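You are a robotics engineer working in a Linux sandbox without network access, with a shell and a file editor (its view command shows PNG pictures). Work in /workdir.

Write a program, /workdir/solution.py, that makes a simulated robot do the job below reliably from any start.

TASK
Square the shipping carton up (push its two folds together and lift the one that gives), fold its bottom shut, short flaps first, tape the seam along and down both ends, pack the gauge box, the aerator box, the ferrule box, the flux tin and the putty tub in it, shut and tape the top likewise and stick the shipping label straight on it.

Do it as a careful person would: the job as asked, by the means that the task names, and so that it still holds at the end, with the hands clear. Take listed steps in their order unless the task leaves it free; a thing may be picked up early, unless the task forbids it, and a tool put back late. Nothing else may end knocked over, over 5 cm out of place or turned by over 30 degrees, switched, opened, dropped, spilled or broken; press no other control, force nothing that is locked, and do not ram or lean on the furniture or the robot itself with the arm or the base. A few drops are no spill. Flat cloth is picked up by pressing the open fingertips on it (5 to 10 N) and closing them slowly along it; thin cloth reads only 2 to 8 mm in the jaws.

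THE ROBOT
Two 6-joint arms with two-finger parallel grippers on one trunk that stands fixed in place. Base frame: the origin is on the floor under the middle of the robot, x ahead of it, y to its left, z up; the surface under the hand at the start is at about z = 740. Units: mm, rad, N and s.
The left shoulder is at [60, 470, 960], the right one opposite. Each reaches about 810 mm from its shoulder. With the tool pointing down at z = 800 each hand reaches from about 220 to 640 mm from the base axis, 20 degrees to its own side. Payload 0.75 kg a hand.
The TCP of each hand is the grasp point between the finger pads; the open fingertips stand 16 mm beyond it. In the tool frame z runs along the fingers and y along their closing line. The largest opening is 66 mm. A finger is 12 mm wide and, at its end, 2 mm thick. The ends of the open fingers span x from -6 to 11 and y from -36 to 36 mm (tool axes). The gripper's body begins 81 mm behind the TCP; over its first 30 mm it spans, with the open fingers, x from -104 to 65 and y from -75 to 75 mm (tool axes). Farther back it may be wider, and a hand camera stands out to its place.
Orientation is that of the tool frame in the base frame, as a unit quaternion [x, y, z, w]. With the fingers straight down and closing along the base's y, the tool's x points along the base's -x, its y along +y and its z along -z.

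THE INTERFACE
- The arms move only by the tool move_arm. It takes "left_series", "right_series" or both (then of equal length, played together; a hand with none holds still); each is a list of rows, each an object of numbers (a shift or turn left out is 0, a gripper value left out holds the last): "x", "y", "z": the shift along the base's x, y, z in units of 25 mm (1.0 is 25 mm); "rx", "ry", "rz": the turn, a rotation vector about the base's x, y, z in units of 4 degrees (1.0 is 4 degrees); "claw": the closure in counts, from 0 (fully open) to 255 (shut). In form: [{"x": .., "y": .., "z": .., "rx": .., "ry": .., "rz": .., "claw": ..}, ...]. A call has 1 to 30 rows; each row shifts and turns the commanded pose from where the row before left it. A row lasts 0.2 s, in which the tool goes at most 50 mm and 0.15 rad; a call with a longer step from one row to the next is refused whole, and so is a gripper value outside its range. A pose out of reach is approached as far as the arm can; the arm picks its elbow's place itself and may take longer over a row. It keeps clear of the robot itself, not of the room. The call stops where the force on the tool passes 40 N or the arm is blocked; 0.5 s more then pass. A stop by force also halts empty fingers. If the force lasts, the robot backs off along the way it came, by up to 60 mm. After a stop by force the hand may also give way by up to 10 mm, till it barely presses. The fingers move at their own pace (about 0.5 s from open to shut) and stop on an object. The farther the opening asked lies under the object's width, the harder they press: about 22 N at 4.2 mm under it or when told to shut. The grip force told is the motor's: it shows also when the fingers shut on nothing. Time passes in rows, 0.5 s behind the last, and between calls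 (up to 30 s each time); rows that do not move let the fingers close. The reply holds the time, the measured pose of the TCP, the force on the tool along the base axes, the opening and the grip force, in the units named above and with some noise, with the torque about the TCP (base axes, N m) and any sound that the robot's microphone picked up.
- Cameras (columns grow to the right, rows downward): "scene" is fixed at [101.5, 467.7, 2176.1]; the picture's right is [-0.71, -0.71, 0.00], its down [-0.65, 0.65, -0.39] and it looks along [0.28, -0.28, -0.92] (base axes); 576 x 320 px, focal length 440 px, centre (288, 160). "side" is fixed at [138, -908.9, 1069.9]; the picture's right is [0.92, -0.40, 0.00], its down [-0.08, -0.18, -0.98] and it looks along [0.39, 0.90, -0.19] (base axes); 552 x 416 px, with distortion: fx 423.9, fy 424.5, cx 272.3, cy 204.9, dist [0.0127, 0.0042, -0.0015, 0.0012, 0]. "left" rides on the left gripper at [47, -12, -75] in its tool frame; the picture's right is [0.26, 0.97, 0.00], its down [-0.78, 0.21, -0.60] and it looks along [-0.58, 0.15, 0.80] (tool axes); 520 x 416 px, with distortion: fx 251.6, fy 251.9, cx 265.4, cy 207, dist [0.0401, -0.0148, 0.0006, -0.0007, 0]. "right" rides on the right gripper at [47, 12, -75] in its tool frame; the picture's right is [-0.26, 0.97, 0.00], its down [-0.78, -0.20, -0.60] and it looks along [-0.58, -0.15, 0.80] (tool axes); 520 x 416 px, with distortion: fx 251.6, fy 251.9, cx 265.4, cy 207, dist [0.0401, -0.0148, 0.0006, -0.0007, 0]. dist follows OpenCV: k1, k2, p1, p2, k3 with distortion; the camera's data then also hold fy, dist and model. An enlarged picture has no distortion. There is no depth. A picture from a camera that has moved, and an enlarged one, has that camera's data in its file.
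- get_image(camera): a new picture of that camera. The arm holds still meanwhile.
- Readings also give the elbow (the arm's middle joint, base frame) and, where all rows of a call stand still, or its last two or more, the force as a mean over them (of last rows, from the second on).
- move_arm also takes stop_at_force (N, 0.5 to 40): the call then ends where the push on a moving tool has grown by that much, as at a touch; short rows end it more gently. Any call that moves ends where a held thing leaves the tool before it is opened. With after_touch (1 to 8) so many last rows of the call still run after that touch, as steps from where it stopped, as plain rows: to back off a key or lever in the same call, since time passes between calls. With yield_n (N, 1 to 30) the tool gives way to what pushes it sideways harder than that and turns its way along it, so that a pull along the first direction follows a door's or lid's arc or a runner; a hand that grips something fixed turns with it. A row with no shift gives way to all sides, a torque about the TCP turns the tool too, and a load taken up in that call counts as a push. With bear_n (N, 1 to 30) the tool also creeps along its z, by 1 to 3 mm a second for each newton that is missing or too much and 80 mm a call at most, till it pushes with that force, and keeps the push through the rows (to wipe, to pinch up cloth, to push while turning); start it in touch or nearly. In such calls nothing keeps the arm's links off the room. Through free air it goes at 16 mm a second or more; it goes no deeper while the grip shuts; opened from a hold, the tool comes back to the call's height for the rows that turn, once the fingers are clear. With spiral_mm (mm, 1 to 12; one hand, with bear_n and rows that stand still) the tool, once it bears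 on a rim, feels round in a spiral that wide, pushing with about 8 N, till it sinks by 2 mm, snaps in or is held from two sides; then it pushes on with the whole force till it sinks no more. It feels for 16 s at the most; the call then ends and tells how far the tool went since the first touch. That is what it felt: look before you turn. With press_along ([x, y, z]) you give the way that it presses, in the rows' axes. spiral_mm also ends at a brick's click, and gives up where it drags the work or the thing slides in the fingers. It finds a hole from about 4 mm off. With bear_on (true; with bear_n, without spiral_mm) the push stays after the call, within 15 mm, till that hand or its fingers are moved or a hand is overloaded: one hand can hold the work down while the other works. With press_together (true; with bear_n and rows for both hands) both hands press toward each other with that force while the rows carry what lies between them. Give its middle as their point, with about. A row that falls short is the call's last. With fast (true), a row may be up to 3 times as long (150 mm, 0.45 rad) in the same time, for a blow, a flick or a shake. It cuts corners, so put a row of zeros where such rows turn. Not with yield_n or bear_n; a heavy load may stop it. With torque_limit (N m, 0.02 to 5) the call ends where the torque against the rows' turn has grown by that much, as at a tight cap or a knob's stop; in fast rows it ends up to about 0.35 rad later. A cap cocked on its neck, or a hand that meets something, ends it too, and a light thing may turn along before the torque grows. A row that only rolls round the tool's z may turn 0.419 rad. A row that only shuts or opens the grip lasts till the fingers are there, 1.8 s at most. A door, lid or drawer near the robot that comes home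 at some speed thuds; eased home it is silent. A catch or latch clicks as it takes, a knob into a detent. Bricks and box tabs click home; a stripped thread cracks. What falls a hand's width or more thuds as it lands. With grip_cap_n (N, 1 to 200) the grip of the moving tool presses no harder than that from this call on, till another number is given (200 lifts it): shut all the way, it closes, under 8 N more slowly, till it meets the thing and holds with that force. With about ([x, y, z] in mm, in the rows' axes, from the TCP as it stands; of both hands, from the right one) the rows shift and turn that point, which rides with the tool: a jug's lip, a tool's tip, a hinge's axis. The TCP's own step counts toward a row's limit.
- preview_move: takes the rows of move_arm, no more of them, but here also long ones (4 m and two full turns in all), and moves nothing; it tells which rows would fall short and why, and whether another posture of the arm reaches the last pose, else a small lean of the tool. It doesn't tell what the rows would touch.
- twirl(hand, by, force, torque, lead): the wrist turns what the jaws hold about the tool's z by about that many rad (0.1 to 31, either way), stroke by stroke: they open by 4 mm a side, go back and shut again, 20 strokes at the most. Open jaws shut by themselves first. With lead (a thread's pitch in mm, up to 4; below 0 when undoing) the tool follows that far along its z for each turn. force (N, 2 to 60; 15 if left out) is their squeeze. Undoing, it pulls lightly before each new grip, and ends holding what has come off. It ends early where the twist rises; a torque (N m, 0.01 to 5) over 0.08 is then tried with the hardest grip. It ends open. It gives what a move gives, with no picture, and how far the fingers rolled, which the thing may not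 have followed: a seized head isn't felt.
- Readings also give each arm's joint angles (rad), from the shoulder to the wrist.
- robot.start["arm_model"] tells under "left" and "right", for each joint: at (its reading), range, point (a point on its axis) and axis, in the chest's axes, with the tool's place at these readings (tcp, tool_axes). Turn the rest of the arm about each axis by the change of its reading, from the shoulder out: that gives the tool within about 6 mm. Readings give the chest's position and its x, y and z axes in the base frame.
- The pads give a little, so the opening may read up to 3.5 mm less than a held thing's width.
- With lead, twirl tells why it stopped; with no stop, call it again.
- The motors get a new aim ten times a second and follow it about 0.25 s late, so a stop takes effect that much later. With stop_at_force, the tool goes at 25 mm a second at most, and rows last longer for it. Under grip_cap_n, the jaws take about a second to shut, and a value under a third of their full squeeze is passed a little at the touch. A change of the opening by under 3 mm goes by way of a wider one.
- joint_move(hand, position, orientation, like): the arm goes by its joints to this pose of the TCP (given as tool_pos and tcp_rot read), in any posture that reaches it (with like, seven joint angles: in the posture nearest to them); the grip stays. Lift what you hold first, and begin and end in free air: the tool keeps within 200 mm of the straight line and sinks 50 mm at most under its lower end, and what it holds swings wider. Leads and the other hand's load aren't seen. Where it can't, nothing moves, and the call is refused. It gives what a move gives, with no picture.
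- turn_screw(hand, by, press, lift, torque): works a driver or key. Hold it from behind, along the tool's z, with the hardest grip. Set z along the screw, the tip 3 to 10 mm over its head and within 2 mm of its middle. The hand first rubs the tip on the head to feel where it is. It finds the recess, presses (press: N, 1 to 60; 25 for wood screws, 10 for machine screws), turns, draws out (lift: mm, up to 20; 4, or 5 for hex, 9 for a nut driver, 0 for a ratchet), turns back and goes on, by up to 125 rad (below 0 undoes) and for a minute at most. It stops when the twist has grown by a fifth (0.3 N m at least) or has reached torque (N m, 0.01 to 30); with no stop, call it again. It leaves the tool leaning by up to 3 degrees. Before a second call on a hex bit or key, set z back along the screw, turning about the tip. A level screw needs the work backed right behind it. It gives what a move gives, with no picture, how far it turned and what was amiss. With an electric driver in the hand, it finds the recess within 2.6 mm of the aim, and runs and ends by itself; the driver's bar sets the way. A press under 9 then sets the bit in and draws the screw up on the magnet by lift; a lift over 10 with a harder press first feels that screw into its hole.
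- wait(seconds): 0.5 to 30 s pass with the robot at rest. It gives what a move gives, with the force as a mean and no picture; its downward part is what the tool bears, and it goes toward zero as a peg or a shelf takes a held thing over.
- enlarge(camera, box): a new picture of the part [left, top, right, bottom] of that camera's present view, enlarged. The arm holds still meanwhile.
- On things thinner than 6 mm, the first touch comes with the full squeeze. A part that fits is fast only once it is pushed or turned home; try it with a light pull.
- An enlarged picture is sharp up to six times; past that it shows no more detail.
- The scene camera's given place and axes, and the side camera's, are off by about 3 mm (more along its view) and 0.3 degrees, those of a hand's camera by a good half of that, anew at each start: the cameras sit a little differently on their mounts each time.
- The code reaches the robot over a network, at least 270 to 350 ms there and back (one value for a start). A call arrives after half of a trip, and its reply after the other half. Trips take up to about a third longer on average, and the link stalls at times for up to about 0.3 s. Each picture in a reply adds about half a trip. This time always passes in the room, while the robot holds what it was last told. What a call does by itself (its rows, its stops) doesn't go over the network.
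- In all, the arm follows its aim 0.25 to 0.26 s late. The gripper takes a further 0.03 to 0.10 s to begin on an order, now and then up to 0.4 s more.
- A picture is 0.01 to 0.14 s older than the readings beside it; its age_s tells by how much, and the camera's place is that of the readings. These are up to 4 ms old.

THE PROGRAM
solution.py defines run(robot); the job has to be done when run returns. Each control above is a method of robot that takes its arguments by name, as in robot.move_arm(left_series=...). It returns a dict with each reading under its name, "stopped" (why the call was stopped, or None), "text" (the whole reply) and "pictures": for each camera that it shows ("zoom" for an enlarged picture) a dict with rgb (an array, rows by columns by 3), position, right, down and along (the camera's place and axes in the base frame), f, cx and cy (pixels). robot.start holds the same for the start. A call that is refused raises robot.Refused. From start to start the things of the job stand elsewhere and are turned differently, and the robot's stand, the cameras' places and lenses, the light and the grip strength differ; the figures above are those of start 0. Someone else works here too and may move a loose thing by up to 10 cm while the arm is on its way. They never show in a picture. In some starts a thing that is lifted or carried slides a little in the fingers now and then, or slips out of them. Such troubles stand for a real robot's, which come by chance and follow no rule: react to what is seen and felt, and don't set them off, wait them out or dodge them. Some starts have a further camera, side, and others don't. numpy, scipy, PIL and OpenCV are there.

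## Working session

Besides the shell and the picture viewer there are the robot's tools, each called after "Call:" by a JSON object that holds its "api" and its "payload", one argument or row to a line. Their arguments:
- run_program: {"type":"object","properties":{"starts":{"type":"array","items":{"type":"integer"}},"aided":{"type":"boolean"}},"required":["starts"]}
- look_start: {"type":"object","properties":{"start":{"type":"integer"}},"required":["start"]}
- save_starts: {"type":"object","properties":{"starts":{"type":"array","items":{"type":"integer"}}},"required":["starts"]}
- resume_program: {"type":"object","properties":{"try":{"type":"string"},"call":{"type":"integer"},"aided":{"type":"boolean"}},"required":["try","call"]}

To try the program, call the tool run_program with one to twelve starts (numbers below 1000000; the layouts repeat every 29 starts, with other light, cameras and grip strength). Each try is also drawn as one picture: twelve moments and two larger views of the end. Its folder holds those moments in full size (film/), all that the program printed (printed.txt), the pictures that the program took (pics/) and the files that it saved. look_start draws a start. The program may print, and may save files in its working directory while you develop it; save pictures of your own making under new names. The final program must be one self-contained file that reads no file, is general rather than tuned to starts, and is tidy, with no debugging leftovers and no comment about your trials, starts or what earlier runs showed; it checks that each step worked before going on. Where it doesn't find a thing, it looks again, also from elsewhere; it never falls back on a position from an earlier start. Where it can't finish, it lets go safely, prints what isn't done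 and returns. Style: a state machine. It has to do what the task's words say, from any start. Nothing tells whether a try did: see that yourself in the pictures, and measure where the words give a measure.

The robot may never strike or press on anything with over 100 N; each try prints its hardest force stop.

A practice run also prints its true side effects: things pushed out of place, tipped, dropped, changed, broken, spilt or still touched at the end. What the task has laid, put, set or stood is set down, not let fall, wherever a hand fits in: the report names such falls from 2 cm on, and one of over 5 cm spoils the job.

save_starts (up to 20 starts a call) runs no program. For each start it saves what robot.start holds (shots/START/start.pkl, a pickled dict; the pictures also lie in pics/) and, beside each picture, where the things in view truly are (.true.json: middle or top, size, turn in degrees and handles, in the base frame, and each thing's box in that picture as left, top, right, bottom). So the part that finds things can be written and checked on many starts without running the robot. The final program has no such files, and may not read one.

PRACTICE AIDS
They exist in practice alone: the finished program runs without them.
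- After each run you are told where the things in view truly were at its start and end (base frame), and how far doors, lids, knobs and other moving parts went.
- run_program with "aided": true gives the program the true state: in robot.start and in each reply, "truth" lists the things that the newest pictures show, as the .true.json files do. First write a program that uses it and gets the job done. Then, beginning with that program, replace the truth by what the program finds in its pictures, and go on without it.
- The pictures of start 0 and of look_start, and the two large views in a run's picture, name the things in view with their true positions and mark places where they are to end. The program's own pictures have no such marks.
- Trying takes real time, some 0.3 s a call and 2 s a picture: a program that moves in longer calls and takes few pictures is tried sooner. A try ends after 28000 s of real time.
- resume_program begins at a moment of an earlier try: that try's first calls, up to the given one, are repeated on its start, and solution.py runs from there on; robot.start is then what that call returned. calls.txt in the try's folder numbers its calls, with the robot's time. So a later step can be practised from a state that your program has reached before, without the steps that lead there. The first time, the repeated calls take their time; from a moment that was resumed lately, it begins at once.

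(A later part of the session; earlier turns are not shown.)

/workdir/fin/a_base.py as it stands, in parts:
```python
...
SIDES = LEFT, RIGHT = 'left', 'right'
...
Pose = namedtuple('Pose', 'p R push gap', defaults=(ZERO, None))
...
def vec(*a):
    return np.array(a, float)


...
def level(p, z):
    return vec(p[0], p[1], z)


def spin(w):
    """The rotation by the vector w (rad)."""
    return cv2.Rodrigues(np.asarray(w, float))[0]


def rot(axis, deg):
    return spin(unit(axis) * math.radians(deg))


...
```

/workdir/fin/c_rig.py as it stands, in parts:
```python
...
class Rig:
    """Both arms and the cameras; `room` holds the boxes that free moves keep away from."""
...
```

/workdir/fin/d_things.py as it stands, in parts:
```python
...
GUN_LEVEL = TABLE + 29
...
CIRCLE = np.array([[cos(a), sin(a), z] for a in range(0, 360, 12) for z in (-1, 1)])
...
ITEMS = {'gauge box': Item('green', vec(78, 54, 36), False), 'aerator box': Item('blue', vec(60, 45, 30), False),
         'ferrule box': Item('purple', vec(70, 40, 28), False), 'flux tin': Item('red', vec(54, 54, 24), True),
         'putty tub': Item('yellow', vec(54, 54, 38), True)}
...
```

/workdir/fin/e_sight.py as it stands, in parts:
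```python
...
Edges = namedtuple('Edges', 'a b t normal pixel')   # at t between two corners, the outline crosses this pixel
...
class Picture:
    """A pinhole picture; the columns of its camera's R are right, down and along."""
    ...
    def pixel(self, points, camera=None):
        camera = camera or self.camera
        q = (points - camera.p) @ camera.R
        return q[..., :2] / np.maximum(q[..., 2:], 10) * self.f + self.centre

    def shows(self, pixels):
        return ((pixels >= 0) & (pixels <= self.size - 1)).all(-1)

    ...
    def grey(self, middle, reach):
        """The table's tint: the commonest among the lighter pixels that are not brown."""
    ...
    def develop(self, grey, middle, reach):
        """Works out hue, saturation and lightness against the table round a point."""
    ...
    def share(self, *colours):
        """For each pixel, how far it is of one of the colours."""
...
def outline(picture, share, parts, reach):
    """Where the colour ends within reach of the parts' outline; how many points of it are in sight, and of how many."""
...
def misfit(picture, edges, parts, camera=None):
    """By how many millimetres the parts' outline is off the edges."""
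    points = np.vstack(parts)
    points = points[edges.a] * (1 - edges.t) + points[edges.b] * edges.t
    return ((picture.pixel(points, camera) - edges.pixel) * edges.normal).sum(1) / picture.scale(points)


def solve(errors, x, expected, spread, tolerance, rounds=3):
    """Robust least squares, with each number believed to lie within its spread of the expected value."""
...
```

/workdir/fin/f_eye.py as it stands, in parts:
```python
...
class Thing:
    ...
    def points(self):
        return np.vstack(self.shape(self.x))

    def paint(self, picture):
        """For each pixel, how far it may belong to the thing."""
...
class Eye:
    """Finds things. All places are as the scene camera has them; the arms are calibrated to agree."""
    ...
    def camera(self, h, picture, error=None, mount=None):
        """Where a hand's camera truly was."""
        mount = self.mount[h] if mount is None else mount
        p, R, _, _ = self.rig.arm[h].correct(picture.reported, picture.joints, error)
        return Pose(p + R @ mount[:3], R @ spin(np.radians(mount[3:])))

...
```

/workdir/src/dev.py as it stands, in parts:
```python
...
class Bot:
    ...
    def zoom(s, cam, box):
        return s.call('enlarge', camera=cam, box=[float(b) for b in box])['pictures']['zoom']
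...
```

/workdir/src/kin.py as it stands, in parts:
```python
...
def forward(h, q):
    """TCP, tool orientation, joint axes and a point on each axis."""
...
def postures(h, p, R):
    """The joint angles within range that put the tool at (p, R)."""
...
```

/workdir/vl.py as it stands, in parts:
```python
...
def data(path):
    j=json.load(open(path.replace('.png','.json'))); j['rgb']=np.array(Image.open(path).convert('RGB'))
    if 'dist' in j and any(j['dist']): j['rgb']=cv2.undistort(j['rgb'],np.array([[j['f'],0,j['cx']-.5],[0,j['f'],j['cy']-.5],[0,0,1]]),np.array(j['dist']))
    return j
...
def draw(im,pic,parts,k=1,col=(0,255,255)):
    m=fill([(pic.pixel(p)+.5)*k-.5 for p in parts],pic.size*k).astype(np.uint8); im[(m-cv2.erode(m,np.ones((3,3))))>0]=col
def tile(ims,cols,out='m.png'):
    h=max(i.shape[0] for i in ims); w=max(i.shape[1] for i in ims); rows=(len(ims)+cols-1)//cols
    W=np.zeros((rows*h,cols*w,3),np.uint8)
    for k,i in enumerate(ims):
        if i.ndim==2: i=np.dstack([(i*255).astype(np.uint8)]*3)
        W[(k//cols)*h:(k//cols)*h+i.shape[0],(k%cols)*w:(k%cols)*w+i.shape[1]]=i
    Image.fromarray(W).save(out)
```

View /workdir/m.png

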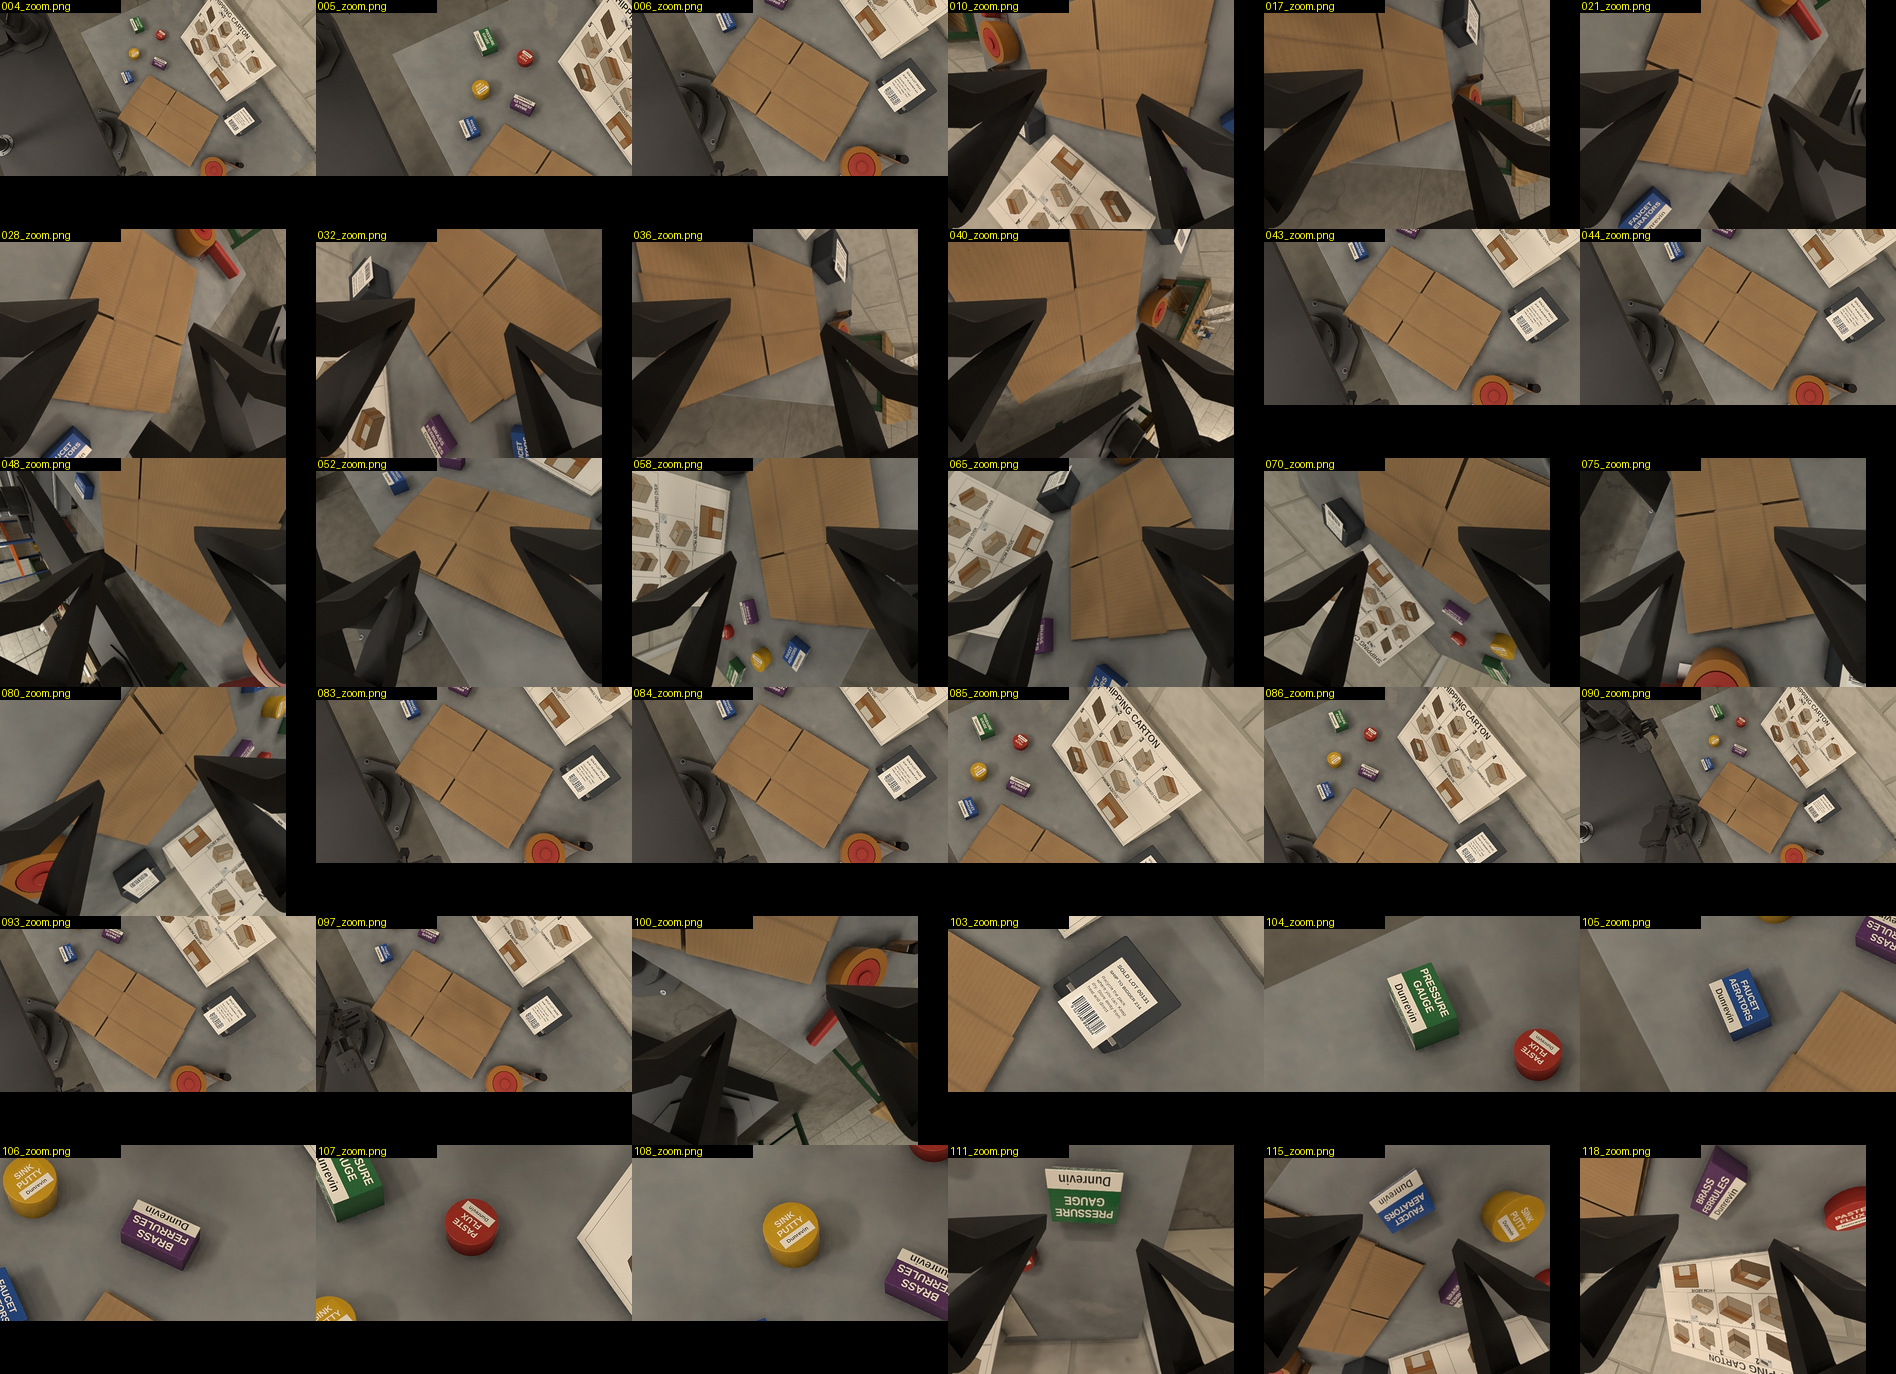

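```bash
cd /workdir; cat > t28.py <<'E'
from vl import *
import types
_m=sys.modules['_sol']=types.ModuleType('_sol'); _m.Pose=Pose; _m.Box=Box; _m.Frame=Frame
def load(s,run='045'):
    S=pickle.load(open(f'data/cal{run}_{s}.pkl','rb')); T=S['truth']
    st=pickle.load(open(f'shots/{s}/start.pkl','rb'))
    rig=Rig(types.SimpleNamespace(start=st)); eye=Eye(rig)
    for n,t in eye.things.items():
        k=T.get({'carton':'shipping carton','gun':'red tape gun','label':'shipping label'}.get(n,n))
        if k: t.x[:3]=*(k['handles'][0] if n=='gun' else k['centre'])[:2],k['yaw']+90*(n=='label'); t.found=True
    pics={h:[] for h in SIDES}
    L={h:Picture(st['pictures'][h]) for h in SIDES}
    for f in sorted(glob.glob(f'data/p{run}_{s}/*zoom.png')):
        P=Picture(data(f))
        if P.size[0]!=520: continue
        best=None
        for h in SIDES:
            a=rig.arm[h].reading; c=L[h].reported; Rm=a.R.T@c.R; pm=a.R.T@(c.p-a.p)
            R=P.reported.R@Rm.T; p=P.reported.p-R@pm
            for q in postures(h,Pose(p,R)):
                for line in open(f'runs/{run}_start{s}/log.txt'):
                    if line.startswith('   '+h[0]+' p'):
                        d=np.abs(np.array(line.split('q[')[1].rstrip(']\n').split(),float)-q).max()
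                        if best is None or d<best[0]: best=d,h,q
        P.joints=best[2]; P.name=f[-12:-9]; P.d=best[0]; pics[best[1]].append(P)
    return rig,eye,pics
if __name__=='__main__':
  E0={(1,LEFT):[0.36,-0.18,0,0.23,1.41,1.79,10,2,-2.95],(1,RIGHT):[0.16,0.57,-0.21,-3.95,0.71,3.19,-1,10,2.81],(17,LEFT):[0.51,0.01,-0.31,2.33,-0.67,1.19,5.5,10,0.06],(17,RIGHT):[-0.22,0.58,-0.88,0.64,0.9,-2.82,-2,0.34,1.69]}
  OUT={}
  for s in (1,17):
    rig,eye,pics=load(s)
    for h in SIDES:
        rig.arm[h].error=vec(*E0[s,h]); grey=None; ims=[]
        for P in pics[h]:
            P.camera=eye.camera(h,P); mid=eye.things['carton'].points().mean(0)
            if grey is None: grey=P.grey(mid,300)
            P.develop(grey,mid,500); names=[n for n,t in eye.things.items() if t.found and n!='gun' and P.shows(P.pixel(t.points().mean(0)))or n=='carton']
            sh={n:eye.things[n].paint(P) for n in names}; c0=P.camera; d=np.zeros(6)
            cam=lambda d:Pose(c0.p+d[:3],spin(np.radians(d[3:]))@c0.R)
            for reach in (12,8,5,4,3):
                ed={}
                for n in names:
                    Q=copy.copy(P); Q.dark=P.dark*(n!='label'); e=outline(Q,sh[n],eye.things[n].shape(eye.things[n].x),reach)[0]
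                    if len(e.a)>10: ed[n]=e
                er=lambda d:np.concatenate([misfit(P,e,eye.things[n].shape(eye.things[n].x),cam(d)) for n,e in ed.items()])
                d=solve(er,d,0*d,vec(8,8,8,1.5,1.5,1.5),reach/3); P.camera=cam(d)
            print(s,h,P.name,round(P.d,3),P.joints,d[:3],d[3:].round(2).tolist(),round(np.median(np.abs(er(d))),2),{n[:3]:len(e.a) for n,e in ed.items()})
            OUT.setdefault((s,h),[]).append((P.name,P.reported[:2],P.camera[:2],P.joints,P.f,P.centre,{n:tuple(e) for n,e in ed.items()}))
    OUT[s]={n:t.x for n,t in eye.things.items()}
  pickle.dump(OUT,open('data/edges045.pkl','wb'))
E
python3 t28.py
```

```text
1 left 010 0.009 [1.  0.8 0.9 0.2 0.9 1. ] [ 0.8 -1.2 -4.2] [-0.16, -0.07, 0.36] 0.1 {'car': 237, 'lab': 22}
1 left 017 0.016 [ 1.3  0.8  1.2 -1.1  0.8 -0.9] [ -1.3 -10.1  -4.3] [-1.33, 0.32, -1.66] 0.12 {'car': 227, 'lab': 86}
1 left 021 0.013 [0.9 0.8 0.8 0.5 0.8 2.8] [-3.  -2.4 -1.2] [0.32, -0.46, 0.58] 0.15 {'car': 257, 'aer': 35}
1 left 028 0.01 [ 0.9  0.9  0.8 -2.7 -0.8 -0.3] [-3.6 -1.6 -1.9] [0.19, -0.47, 0.58] 0.16 {'car': 278, 'aer': 23}
1 left 032 0.005 [ 1.   0.6  1.3 -2.5 -0.4 -1.8] [-0.5 -2.4 -3.1] [-0.02, -0.23, 0.51] 0.18 {'car': 297, 'lab': 95, 'fer': 59}
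1 left 036 0.018 [ 1.3  0.8  1.2 -1.1  0.8 -0.9] [-0.  -2.8 -3.4] [0.02, -0.13, 0.66] 0.16 {'car': 281, 'lab': 89}
1 left 040 0.012 [ 0.9  0.7  1.2  0.2  0.5 -2.3] [-3.5 -2.1 -2.2] [0.2, -0.17, 0.65] 0.12 {'car': 208}
1 left 111 0.005 [ 0.3  0.8  1.  -0.   1.3 -0. ] [0.2 0.6 9.8] [0.51, 2.6, 0.94] 0.8 {'gau': 86, 'flu': 16}
1 left 115 0.005 [ 0.9  0.7  1.1 -0.   1.3 -0. ] [-3.3 -2.8  1.8] [0.4, 0.37, 0.53] 0.26 {'car': 186, 'aer': 59, 'fer': 26, 'put': 77}
1 left 118 0.014 [ 0.7  0.7  1.2 -0.   0.6 -0. ] [-0.9  2.5 -0.5] [-0.78, 0.1, -0.29] 0.48 {'fer': 53, 'flu': 44}
1 left 121 0.008 [ 0.4  0.7  1.2 -0.   0.6 -0. ] [-3.6  2.3  2.2] [-0.06, 0.23, 0.02] 0.15 {'flu': 67}
1 left 125 0.003 [ 0.6  0.7  1.1 -0.   1.3 -0. ] [-0.8  1.3  1.2] [-0.2, 0.71, 0.09] 0.15 {'gau': 19, 'fer': 40, 'flu': 37, 'put': 78}
1 right 048 0.007 [-0.1  0.9  0.8  0.8  1.7  2.3] [-0.2  5.2  0.5] [-0.31, -0.06, 0.32] 0.16 {'car': 159, 'aer': 49}
1 right 052 0.01 [-0.1 -0.1  2.7  1.7  0.9  0.4] [ 4.  -1.6 -2.7] [0.2, 0.33, 0.78] 0.14 {'car': 264, 'aer': 64, 'fer': 27}
1 right 058 0.009 [ 1.1  0.2  1.9  2.3 -1.2  2.6] [ 1.3 -2.8 -4.1] [0.59, -0.3, 0.49] 0.4 {'car': 264, 'gau': 52, 'aer': 54, 'fer': 64, 'flu': 53, 'put': 77}
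1 right 065 0.007 [ 1.2  0.9  1.1 -0.9  1.9 -0.7] [-3.  -2.6 -6.4] [0.24, -0.99, 0.64] 0.2 {'car': 291, 'lab': 93, 'fer': 25}
1 right 070 0.009 [ 1.1  0.2  2.   2.4 -1.2 -2.7] [ 0.  -3.4 -2.3] [0.39, -0.32, 0.27] 0.33 {'car': 183, 'lab': 83, 'gau': 39, 'fer': 64, 'flu': 65, 'put': 66}
1 right 075 0.005 [-0.1  0.5  1.5 -2.4 -1.5 -2.4] [ 2.2  4.1 -3.3] [-0.45, 0.29, 0.47] 0.15 {'car': 200}
1 right 080 0.008 [ 0.1 -0.1  2.2 -2.4 -1.   2.8] [ 2.6 -0.7 -2.2] [-0.11, 0.01, 0.29] 0.43 {'car': 223, 'lab': 96, 'fer': 37, 'flu': 32, 'put': 59}
1 right 100 0.009 [ 0.5 -0.   2.  -0.2  1.1  2.6] [ 1.5 -0.4 -1.8] [0.22, -0.23, 0.4] 0.08 {'car': 107}
1 right 131 0.006 [-0.2 -0.   2.2  0.1  0.4 -2.7] [ 7.4  1.7 -0.2] [0.06, -0.29, 0.27] 0.27 {'car': 157, 'lab': 95, 'gau': 12, 'aer': 12, 'fer': 21, 'flu': 68}
1 right 135 0.043 [-0.2 -0.1  2.4 -2.9 -0.1 -0.3] [9.7 4.6 3.6] [-0.11, 0.55, 0.25] 0.23 {'car': 138, 'lab': 55}
1 right 140 0.006 [-0.2 -0.1  2.1  0.1  0.6  2.5] [3.6 2.4 0.3] [0.3, -0.58, 0.16] 0.09 {'car': 50}
1 right 143 0.007 [0.1 0.3 1.5 0.  0.6 1.9] [ 2.  -2.4 -0.6] [1.46, -0.34, 0.36] 0.14 {'car': 49, 'lab': 96}
17 left 010 0.011 [ 0.7  0.3  1.6  0.2  0.6 -2.5] [-2.5  0.4 -1.1] [-0.09, -0.24, 0.56] 0.24 {'car': 214, 'lab': 69}
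17 left 014 0.01 [ 1.2  0.6  1.2  2.8 -1.3 -1.9] [ 3.  -1.5  2. ] [-0.07, 0.31, 0.61] 0.14 {'car': 146}
17 left 019 0.011 [ 1.3  0.9  0.6 -0.6  1.7  0.2] [ 1.  -3.1  1.8] [-0.04, 0.28, 0.77] 0.28 {'car': 180, 'lab': 86}
17 left 023 0.006 [0.8 0.4 1.4 0.1 0.8 2.9] [ 2.6  3.1 -0.9] [-0.32, 0.36, 0.97] 0.15 {'car': 240, 'fer': 31}
17 left 029 0.008 [ 1.1  0.4  1.4  2.6 -1.1  2.4] [ 1.1 -5.4 -0.2] [0.16, 0.31, 0.85] 0.12 {'car': 212}
17 left 038 0.004 [ 0.7  0.2  1.9 -2.6 -0.7 -2.8] [ 0.3  0.3 -0.6] [-0.22, 0.02, 0.43] 0.1 {'car': 97}
17 left 045 0.008 [ 0.5  0.7  1.1 -2.7 -1.5  2.5] [-3.9  0.9 -7.3] [-0.94, -0.18, 0.99] 0.09 {'car': 107}
17 left 104 0.007 [ 0.9 -0.1  2.1 -0.1  0.7  2. ] [-2.5 -4.   0.6] [0.21, 0.14, 0.49] 0.31 {'car': 194, 'gau': 18, 'aer': 27, 'fer': 50, 'flu': 70, 'put': 74}
17 left 110 0.008 [ 0.4 -0.   2.3 -0.   0.9  1.5] [-6.  -2.5 -0.4] [0.23, 0.74, -0.02] 0.53 {'gau': 67, 'aer': 54, 'flu': 69, 'put': 18}
17 left 114 0.007 [ 0.1 -0.1  2.4 -0.   0.8  1.5] [-8.2  0.1  0.4] [-0.65, 0.8, 0.08] 0.55 {'aer': 65, 'flu': 45}
17 left 117 0.006 [ 0.5  0.4  1.7 -0.   1.1  1.5] [-4.8  1.   0.1] [-0.01, 0.21, 0.38] 0.46 {'car': 15, 'gau': 33, 'aer': 14, 'fer': 53, 'flu': 62, 'put': 72}
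17 left 120 0.011 [-0.1  0.2  2.  -0.   0.9  1.5] [-9.2  0.2 -1.5] [0.44, 0.74, 0.48] 0.19 {'aer': 24, 'flu': 47, 'put': 33}
17 left 124 0.004 [-0.   0.5  1.4 -0.   1.2  1.5] [-10.2   6.4   2.1] [-1.14, 0.14, 0.04] 0.14 {'flu': 54, 'put': 73}
17 right 053 0.008 [0.8 0.3 1.4 0.1 0.8 2.9] [ 8.6 -0.5  0.9] [0.09, 0.88, 0.82] 0.17 {'car': 255}
17 right 059 0.01 [ 1.1  0.4  1.4  2.6 -1.1  2.4] [ 4.3 -4.3 -0.4] [0.22, 0.24, 0.73] 0.3 {'car': 220, 'gau': 52, 'aer': 39, 'fer': 50, 'flu': 67, 'put': 69}
17 right 066 0.009 [ 1.3  0.9  0.7 -0.6  1.7  0.2] [1.6 1.1 3.3] [-0.27, 0.54, 0.11] 0.2 {'car': 194, 'lab': 92, 'fer': 38, 'put': 61}
17 right 070 0.01 [ 0.7  0.3  1.7  0.2  0.6 -2.5] [ 1.8 -2.7 -1.7] [0.34, -0.3, 0.55] 0.27 {'car': 306, 'fer': 25, 'flu': 72, 'put': 80}
17 right 074 0.007 [ 1.2  0.6  1.2  2.8 -1.3 -1.9] [ 1.9 -2.8  1.8] [0.02, 0.43, 0.73] 0.11 {'car': 141}
17 right 079 0.009 [ 0.5  0.6  1.1 -2.7 -1.4  2.5] [ 2.4 -1.8 -4.3] [0.52, 0.03, 0.5] 0.19 {'car': 225, 'fer': 18, 'put': 68}
17 right 084 0.007 [ 0.7  0.4  1.3 -2.8 -1.2 -2.5] [ 2.7 -6.2 -0.9] [0.6, 0.3, 0.88] 0.24 {'car': 104, 'fer': 14}
17 right 128 0.01 [ 0.3 -0.2  2.4 -0.1  0.4 -2.4] [ 4.4  0.6 -2.8] [0.02, -0.17, 0.85] 0.16 {'car': 240, 'gau': 18, 'fer': 13, 'flu': 18}
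17 right 132 0.015 [ 0.3 -0.3  2.5 -0.4  0.1 -2.7] [ 2.1 -0.  -2.9] [-0.13, -0.34, 0.78] 0.12 {'car': 64}Traceback (most recent call last):
  File "/workdir/t28.py", line 46, in <module>
    d=solve(er,d,0*d,vec(8,8,8,1.5,1.5,1.5),reach/3); P.camera=cam(d)
  File "<string>", line 764, in solve
  File "/workdir/t28.py", line 45, in <lambda>
    er=lambda d:np.concatenate([misfit(P,e,eye.things[n].shape(eye.things[n].x),cam(d)) for n,e in ed.items()])
                ~~~~~~~~~~~~~~^^^^^^^^^^^^^^^^^^^^^^^^^^^^^^^^^^^^^^^^^^^^^^^^^^^^^^^^^^^^^^^^^^^^^^^^^^^^^^^^^
ValueError: need at least one array to concatenate
```

```bash
cd /workdir; sed -i 's/                er=lambda d:np.concatenate(\[/                er=lambda d:np.concatenate([np.zeros(1)]+[/' t28.py; python3 t28.py >/dev/null; cat > t29.py <<'E'
from t28 import *
D=pickle.load(open('data/edges045.pkl','rb'))
def torques(h,q):
    p,R,axes,joints=forward(h,q); t=np.zeros(6)
    for c,w,n in [((joints[1]+joints[2])/2,1.,2),((joints[2]+joints[3])/2,1.,3),(joints[3]+90*R[:,2],1.2,6)]: t[:n]+=np.cross(axes[:n],c-joints[:n])[:,2]*w
    return t/vec(1000,1000,500,100,100,100)
for s in (1,17):
    st=pickle.load(open(f'shots/{s}/start.pkl','rb')); rig=Rig(types.SimpleNamespace(start=st)); eye=Eye(rig); names=['carton','label',*ITEMS]
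    X0=np.concatenate([D[s][n][:3] for n in names])
    for h in SIDES:
        ps=[]
        for name,rep,cam,q,f,c,ed in D[s,h]:
            if not ed: continue
            P=Picture.__new__(Picture); P.reported=Pose(*rep); P.camera=Pose(*cam); P.joints=q; P.f=f; P.centre=c; P.ed={n:Edges(*e) for n,e in ed.items()}; P.name=name; P.t=torques(h,q); ps.append(P)
        for label,sb,sc in (('joints',.01,1e-4),('joints+base',8,1e-4),('joints+flex',.01,2),('all',8,2)):
            spread=np.r_[[3]*6,[sb]*3,[1.5]*3,[.2]*3,[sc]*6,np.tile([.3,.3,.3],7)]
            def cam(P,e): return eye.camera(h,P,np.r_[e[:6]+e[15:21]*P.t,e[6:9]],e[9:15])
            def parts(n,e):
                x=D[s][n].copy(); i=names.index(n); x[:3]+=e[21+3*i:24+3*i]; return eye.things[n].shape(x)
            def errs(e):
                S={n:parts(n,e) for n in names}; out=[]
                for P in ps:
                    c=cam(P,e); out.append(np.concatenate([misfit(P,k,S[n],c) for n,k in P.ed.items()]))
                return out
            e=np.zeros(len(spread)); e=solve(lambda k:np.concatenate(errs(k))/2,e,0*e,spread,20,2); e=solve(lambda k:np.concatenate(errs(k))/2,e,0*e,spread,.5,4)
            print(s,h,label,e[:6].round(2).tolist(),e[6:9],e[9:12],e[12:15].round(2).tolist(),e[15:21].round(2).tolist() if sc>1 else '',e[21:24]); print('     ',np.array([np.abs(k).mean() for k in errs(e)]),round(np.abs(np.concatenate(errs(e))).mean(),2))
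E
python3 t29.py
```

```text
1 left joints [-0.29, 0.69, -0.91, 0.22, 1.42, 1.57] [ 0. -0.  0.] [-0.7  0.   2.9] [0.11, 0.07, 0.05]  [-0.3  0.1 -0.2]
      [ 0.3 13.4  0.4  0.3  0.4  1.2  0.5  2.8  0.9  1.1  1.2  1.1] 2.08
1 left joints+base [-0.23, -0.01, -0.07, 0.17, 1.43, 1.55] [ 3.1 -2.7 -2.1] [-0.   0.   2.1] [0.1, -0.01, -0.02]  [ 0.   0.1 -0.1]
      [ 0.5 14.   0.3  0.3  0.4  0.6  0.2  2.5  0.8  0.9  0.8  0.8] 1.99
1 left joints+flex [-0.29, 1.07, -1.94, 0.22, 1.42, 1.49] [ 0. -0.  0.] [-0.7 -0.   3. ] [0.12, 0.05, 0.04] [0.0, 0.35, -1.04, 0.24, 0.14, 0.0] [-0.3  0.2 -0.2]
      [ 0.4 13.7  0.4  0.3  0.3  0.8  0.4  2.8  0.8  1.   1.2  0.9] 2.03
1 left all [-0.23, -0.2, -0.47, 0.2, 1.42, 1.53] [ 3.  -2.5 -2.1] [-0.1  0.1  2.2] [0.11, -0.0, -0.01] [0.0, -0.14, -0.4, 0.11, 0.09, 0.0] [-0.   0.1 -0.1]
      [ 0.3 14.1  0.3  0.3  0.4  0.5  0.2  2.5  0.8  0.9  0.7  0.8] 1.98
1 right joints [1.19, 0.4, -0.48, -3.81, 0.64, 3.88] [0. 0. 0.] [-1.1 -0.2  3.4] [0.19, -0.07, -0.01]  [-0.7 -0.4 -0.4]
      [0.9 0.8 1.1 1.1 1.  1.9 1.3 0.6 1.2 1.8 2.1 1.5] 1.17
1 right joints+base [1.34, 0.48, -0.26, -3.82, 0.68, 3.9] [4.8 0.2 0.5] [-1.   0.8  1.5] [0.15, -0.04, 0.01]  [ 0.  -0.3 -0.1]
      [1.  0.6 1.  0.9 0.9 1.6 1.1 0.4 1.  1.2 1.4 0.9] 0.98
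1 right joints+flex [1.19, 0.53, -0.06, -3.84, 0.66, 3.84] [0. 0. 0.] [-1.3 -0.3  2.6] [0.15, -0.06, 0.0] [0.0, -0.22, 0.67, 0.31, -0.0, 0.0] [-0.5 -0.4 -0.2]
      [1.1 0.7 1.3 0.6 0.9 1.2 1.2 0.3 1.2 1.9 1.9 1.4] 1.07
1 right all [1.13, -0.4, 0.61, -3.86, 0.7, 3.77] [ 5.2  3.1 -1.8] [-1.   0.6  0.8] [0.04, -0.04, 0.01] [0.0, -0.59, 0.57, 0.05, 0.11, 0.0] [ 0.1 -0.4 -0.1]
      [1.  0.8 1.  0.8 0.9 0.9 0.8 0.2 1.  0.8 0.9 0.7] 0.87
17 left joints [-0.55, -0.34, 0.19, 2.4, -0.65, 0.54] [-0.  0. -0.] [1.1 2.6 1.2] [0.23, 0.0, -0.02]  [ 0.2  0.4 -0.1]
      [0.7 0.7 1.5 0.8 0.9 0.6 1.  1.1 0.9 1.3 0.9 2.6 2.1] 1.09
17 left joints+base [-0.74, -0.08, -0.36, 2.27, -0.67, 0.45] [-5.3  1.3 -1.2] [0.3 0.7 1. ] [-0.02, 0.07, 0.04]  [ 0.1  0.3 -0.2]
      [0.5 0.7 0.8 0.8 0.9 0.8 0.7 0.9 0.8 0.8 1.  0.9 0.7] 0.8
17 left joints+flex [-0.58, -0.69, 0.37, 2.36, -0.64, 0.56] [-0.  0. -0.] [0.7 1.2 2.5] [0.17, 0.02, -0.0] [0.0, 0.07, -0.11, -0.58, 0.01, 0.0] [ 0.2  0.2 -0.2]
      [0.5 0.6 1.  0.7 0.6 1.1 0.6 1.2 0.9 0.9 0.9 2.5 1.9] 0.97
17 left all [-0.78, 0.57, -0.65, 2.31, -0.68, 0.36] [-5.8  1.5  1.7] [0.6 0.  2. ] [0.02, 0.07, 0.04] [0.0, 0.38, -0.04, -0.22, -0.22, 0.0] [ 0.   0.1 -0.2]
      [0.5 0.6 0.7 0.8 0.8 0.8 0.7 0.8 0.8 0.7 1.  0.8 0.6] 0.74
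17 right joints [-0.1, 0.31, -0.71, 0.64, 0.91, -3.32] [-0. -0. -0.] [-0.3 -1.6 -0.7] [-0.12, -0.05, -0.05]  [ 0.1  0.2 -0.1]
      [0.7 1.1 0.9 1.  0.7 1.1 0.9 0.7 1.  1. ] 0.95
17 right joints+base [-0.2, -0.15, -0.52, 0.64, 0.9, -3.29] [-1.6  0.1 -4. ] [ 0.3 -1.5 -1.1] [-0.1, -0.13, -0.12]  [-0.1  0.  -0.3]
      [0.7 1.  0.8 0.8 0.7 1.1 0.9 0.6 0.5 0.2] 0.81
17 right joints+flex [-0.12, 0.27, -0.77, 0.66, 0.93, -3.21] [-0. -0. -0.] [ 0.7 -1.8  0.3] [-0.03, -0.16, -0.15] [0.0, 0.37, -0.4, -0.46, 0.14, 0.0] [-0.1 -0.1 -0.3]
      [0.6 0.9 0.6 0.8 0.4 1.2 1.  0.5 0.4 0.9] 0.78
17 right all [-0.16, -0.13, -0.57, 0.65, 0.93, -3.23] [-0.5  0.3 -2.7] [ 0.4 -1.4 -0.4] [-0.05, -0.13, -0.12] [0.0, 0.17, -0.3, -0.28, 0.22, 0.0] [-0.1 -0.1 -0.3]
      [0.7 0.9 0.7 0.8 0.5 1.1 1.  0.6 0.3 0.5] 0.77
```

```bash
cd /workdir; cat > t30.py <<'E'
from t28 import *
E={1:[1.34,0.48,-0.26,-3.82,0.68,3.9,4.8,0.2,0.5,-1,.8,1.5,.15,-.04,.01],17:[-0.2,-0.15,-0.52,0.64,0.9,-3.29,-1.6,.1,-4,.3,-1.5,-1.1,-.1,-.13,-.12]}
V=[]
for s in (1,17):
    rig,eye,pics=load(s); rig.arm[RIGHT].error=vec(*E[s][:9]); eye.mount[RIGHT]=vec(*E[s][9:]); grey=None
    for P in pics[RIGHT]:
        P.camera=eye.camera(RIGHT,P); mid=eye.things['carton'].points().mean(0)
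        if grey is None: grey=P.grey(mid,300)
        P.develop(grey,mid,500); g=eye.things['gun']
        if P.shows(P.pixel(g.points())).mean()>.3 and P.name!='135': P.x=g.x; V.append(P)
print([P.name for P in V])
OCT=lambda w,h,c:np.array([[k,a*y,b*z] for k in (0,1) for a in (-1,1) for b in (-1,1) for y,z in ((w,h-c),(w-c,h))])
def shape(P,e):
    R=rot(Z,P.x[2]); o=level(P.x,GUN_LEVEL); H=OCT(e[2],e[3],e[4]); H[:,0]=e[0]+H[:,0]*(e[1]-e[0])
    return [o+(H+vec(0,e[5],e[6]))@R.T, o+(vec(e[7],e[8],e[9])+CIRCLE*(e[10],e[10],e[11]))@R.T]
e=vec(-60,70,11,15,3,0,0,130,26,0,53.5,24); e0=e.copy()
for reach in (14,10,6,4,3,3):
    ed=[(outline(P,P.share('orange','red'),shape(P,e),reach)[0],outline(P,P.share('red'),shape(P,e)[:1],reach)[0]) for P in V]
    er=lambda e:np.concatenate([np.r_[misfit(P,a,shape(P,e)),misfit(P,b,shape(P,e)[:1])] for P,(a,b) in zip(V,ed)])
    e=solve(er,e,e0,vec(15,15,2,4,2,2,3,3,3,3,1,3),reach/3); print(e,np.median(np.abs(er(e))))
ims=[]
for P in V[-8:]:
    im=P.rgb.copy(); [draw(im,P,[k]) for k in shape(P,e)]; ims.append(im)
tile(ims,4)
E
python3 t30.py
```

```text
['048', '075', '080', '100', '131', '140', '143', '053', '074', '128', '132', '137', '140']
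[-55.1  70.9  10.7  17.2   5.   -0.5   0.2 131.8  26.4  -0.2  52.7  23.5] 0.9024150921668548
[-55.   71.   10.7  17.1   5.2  -0.4   0.7 131.8  26.4  -0.3  52.9  23.5] 0.8768574347164412
[-55.1  71.   10.7  17.3   5.   -0.4   0.4 131.7  26.4  -0.4  52.9  23.5] 0.8664815937370755
[-55.1  71.1  10.7  16.6   4.6  -0.3   0.8 131.7  26.4  -0.5  53.   23.6] 0.8280179557673897
[-55.1  71.   10.7  16.3   4.2  -0.3   0.8 131.7  26.4  -0.6  53.   23.6] 0.7800675431824243
[-55.1  71.   10.7  16.3   4.2  -0.3   0.8 131.6  26.4  -0.6  53.   23.5] 0.8015471506919492
```

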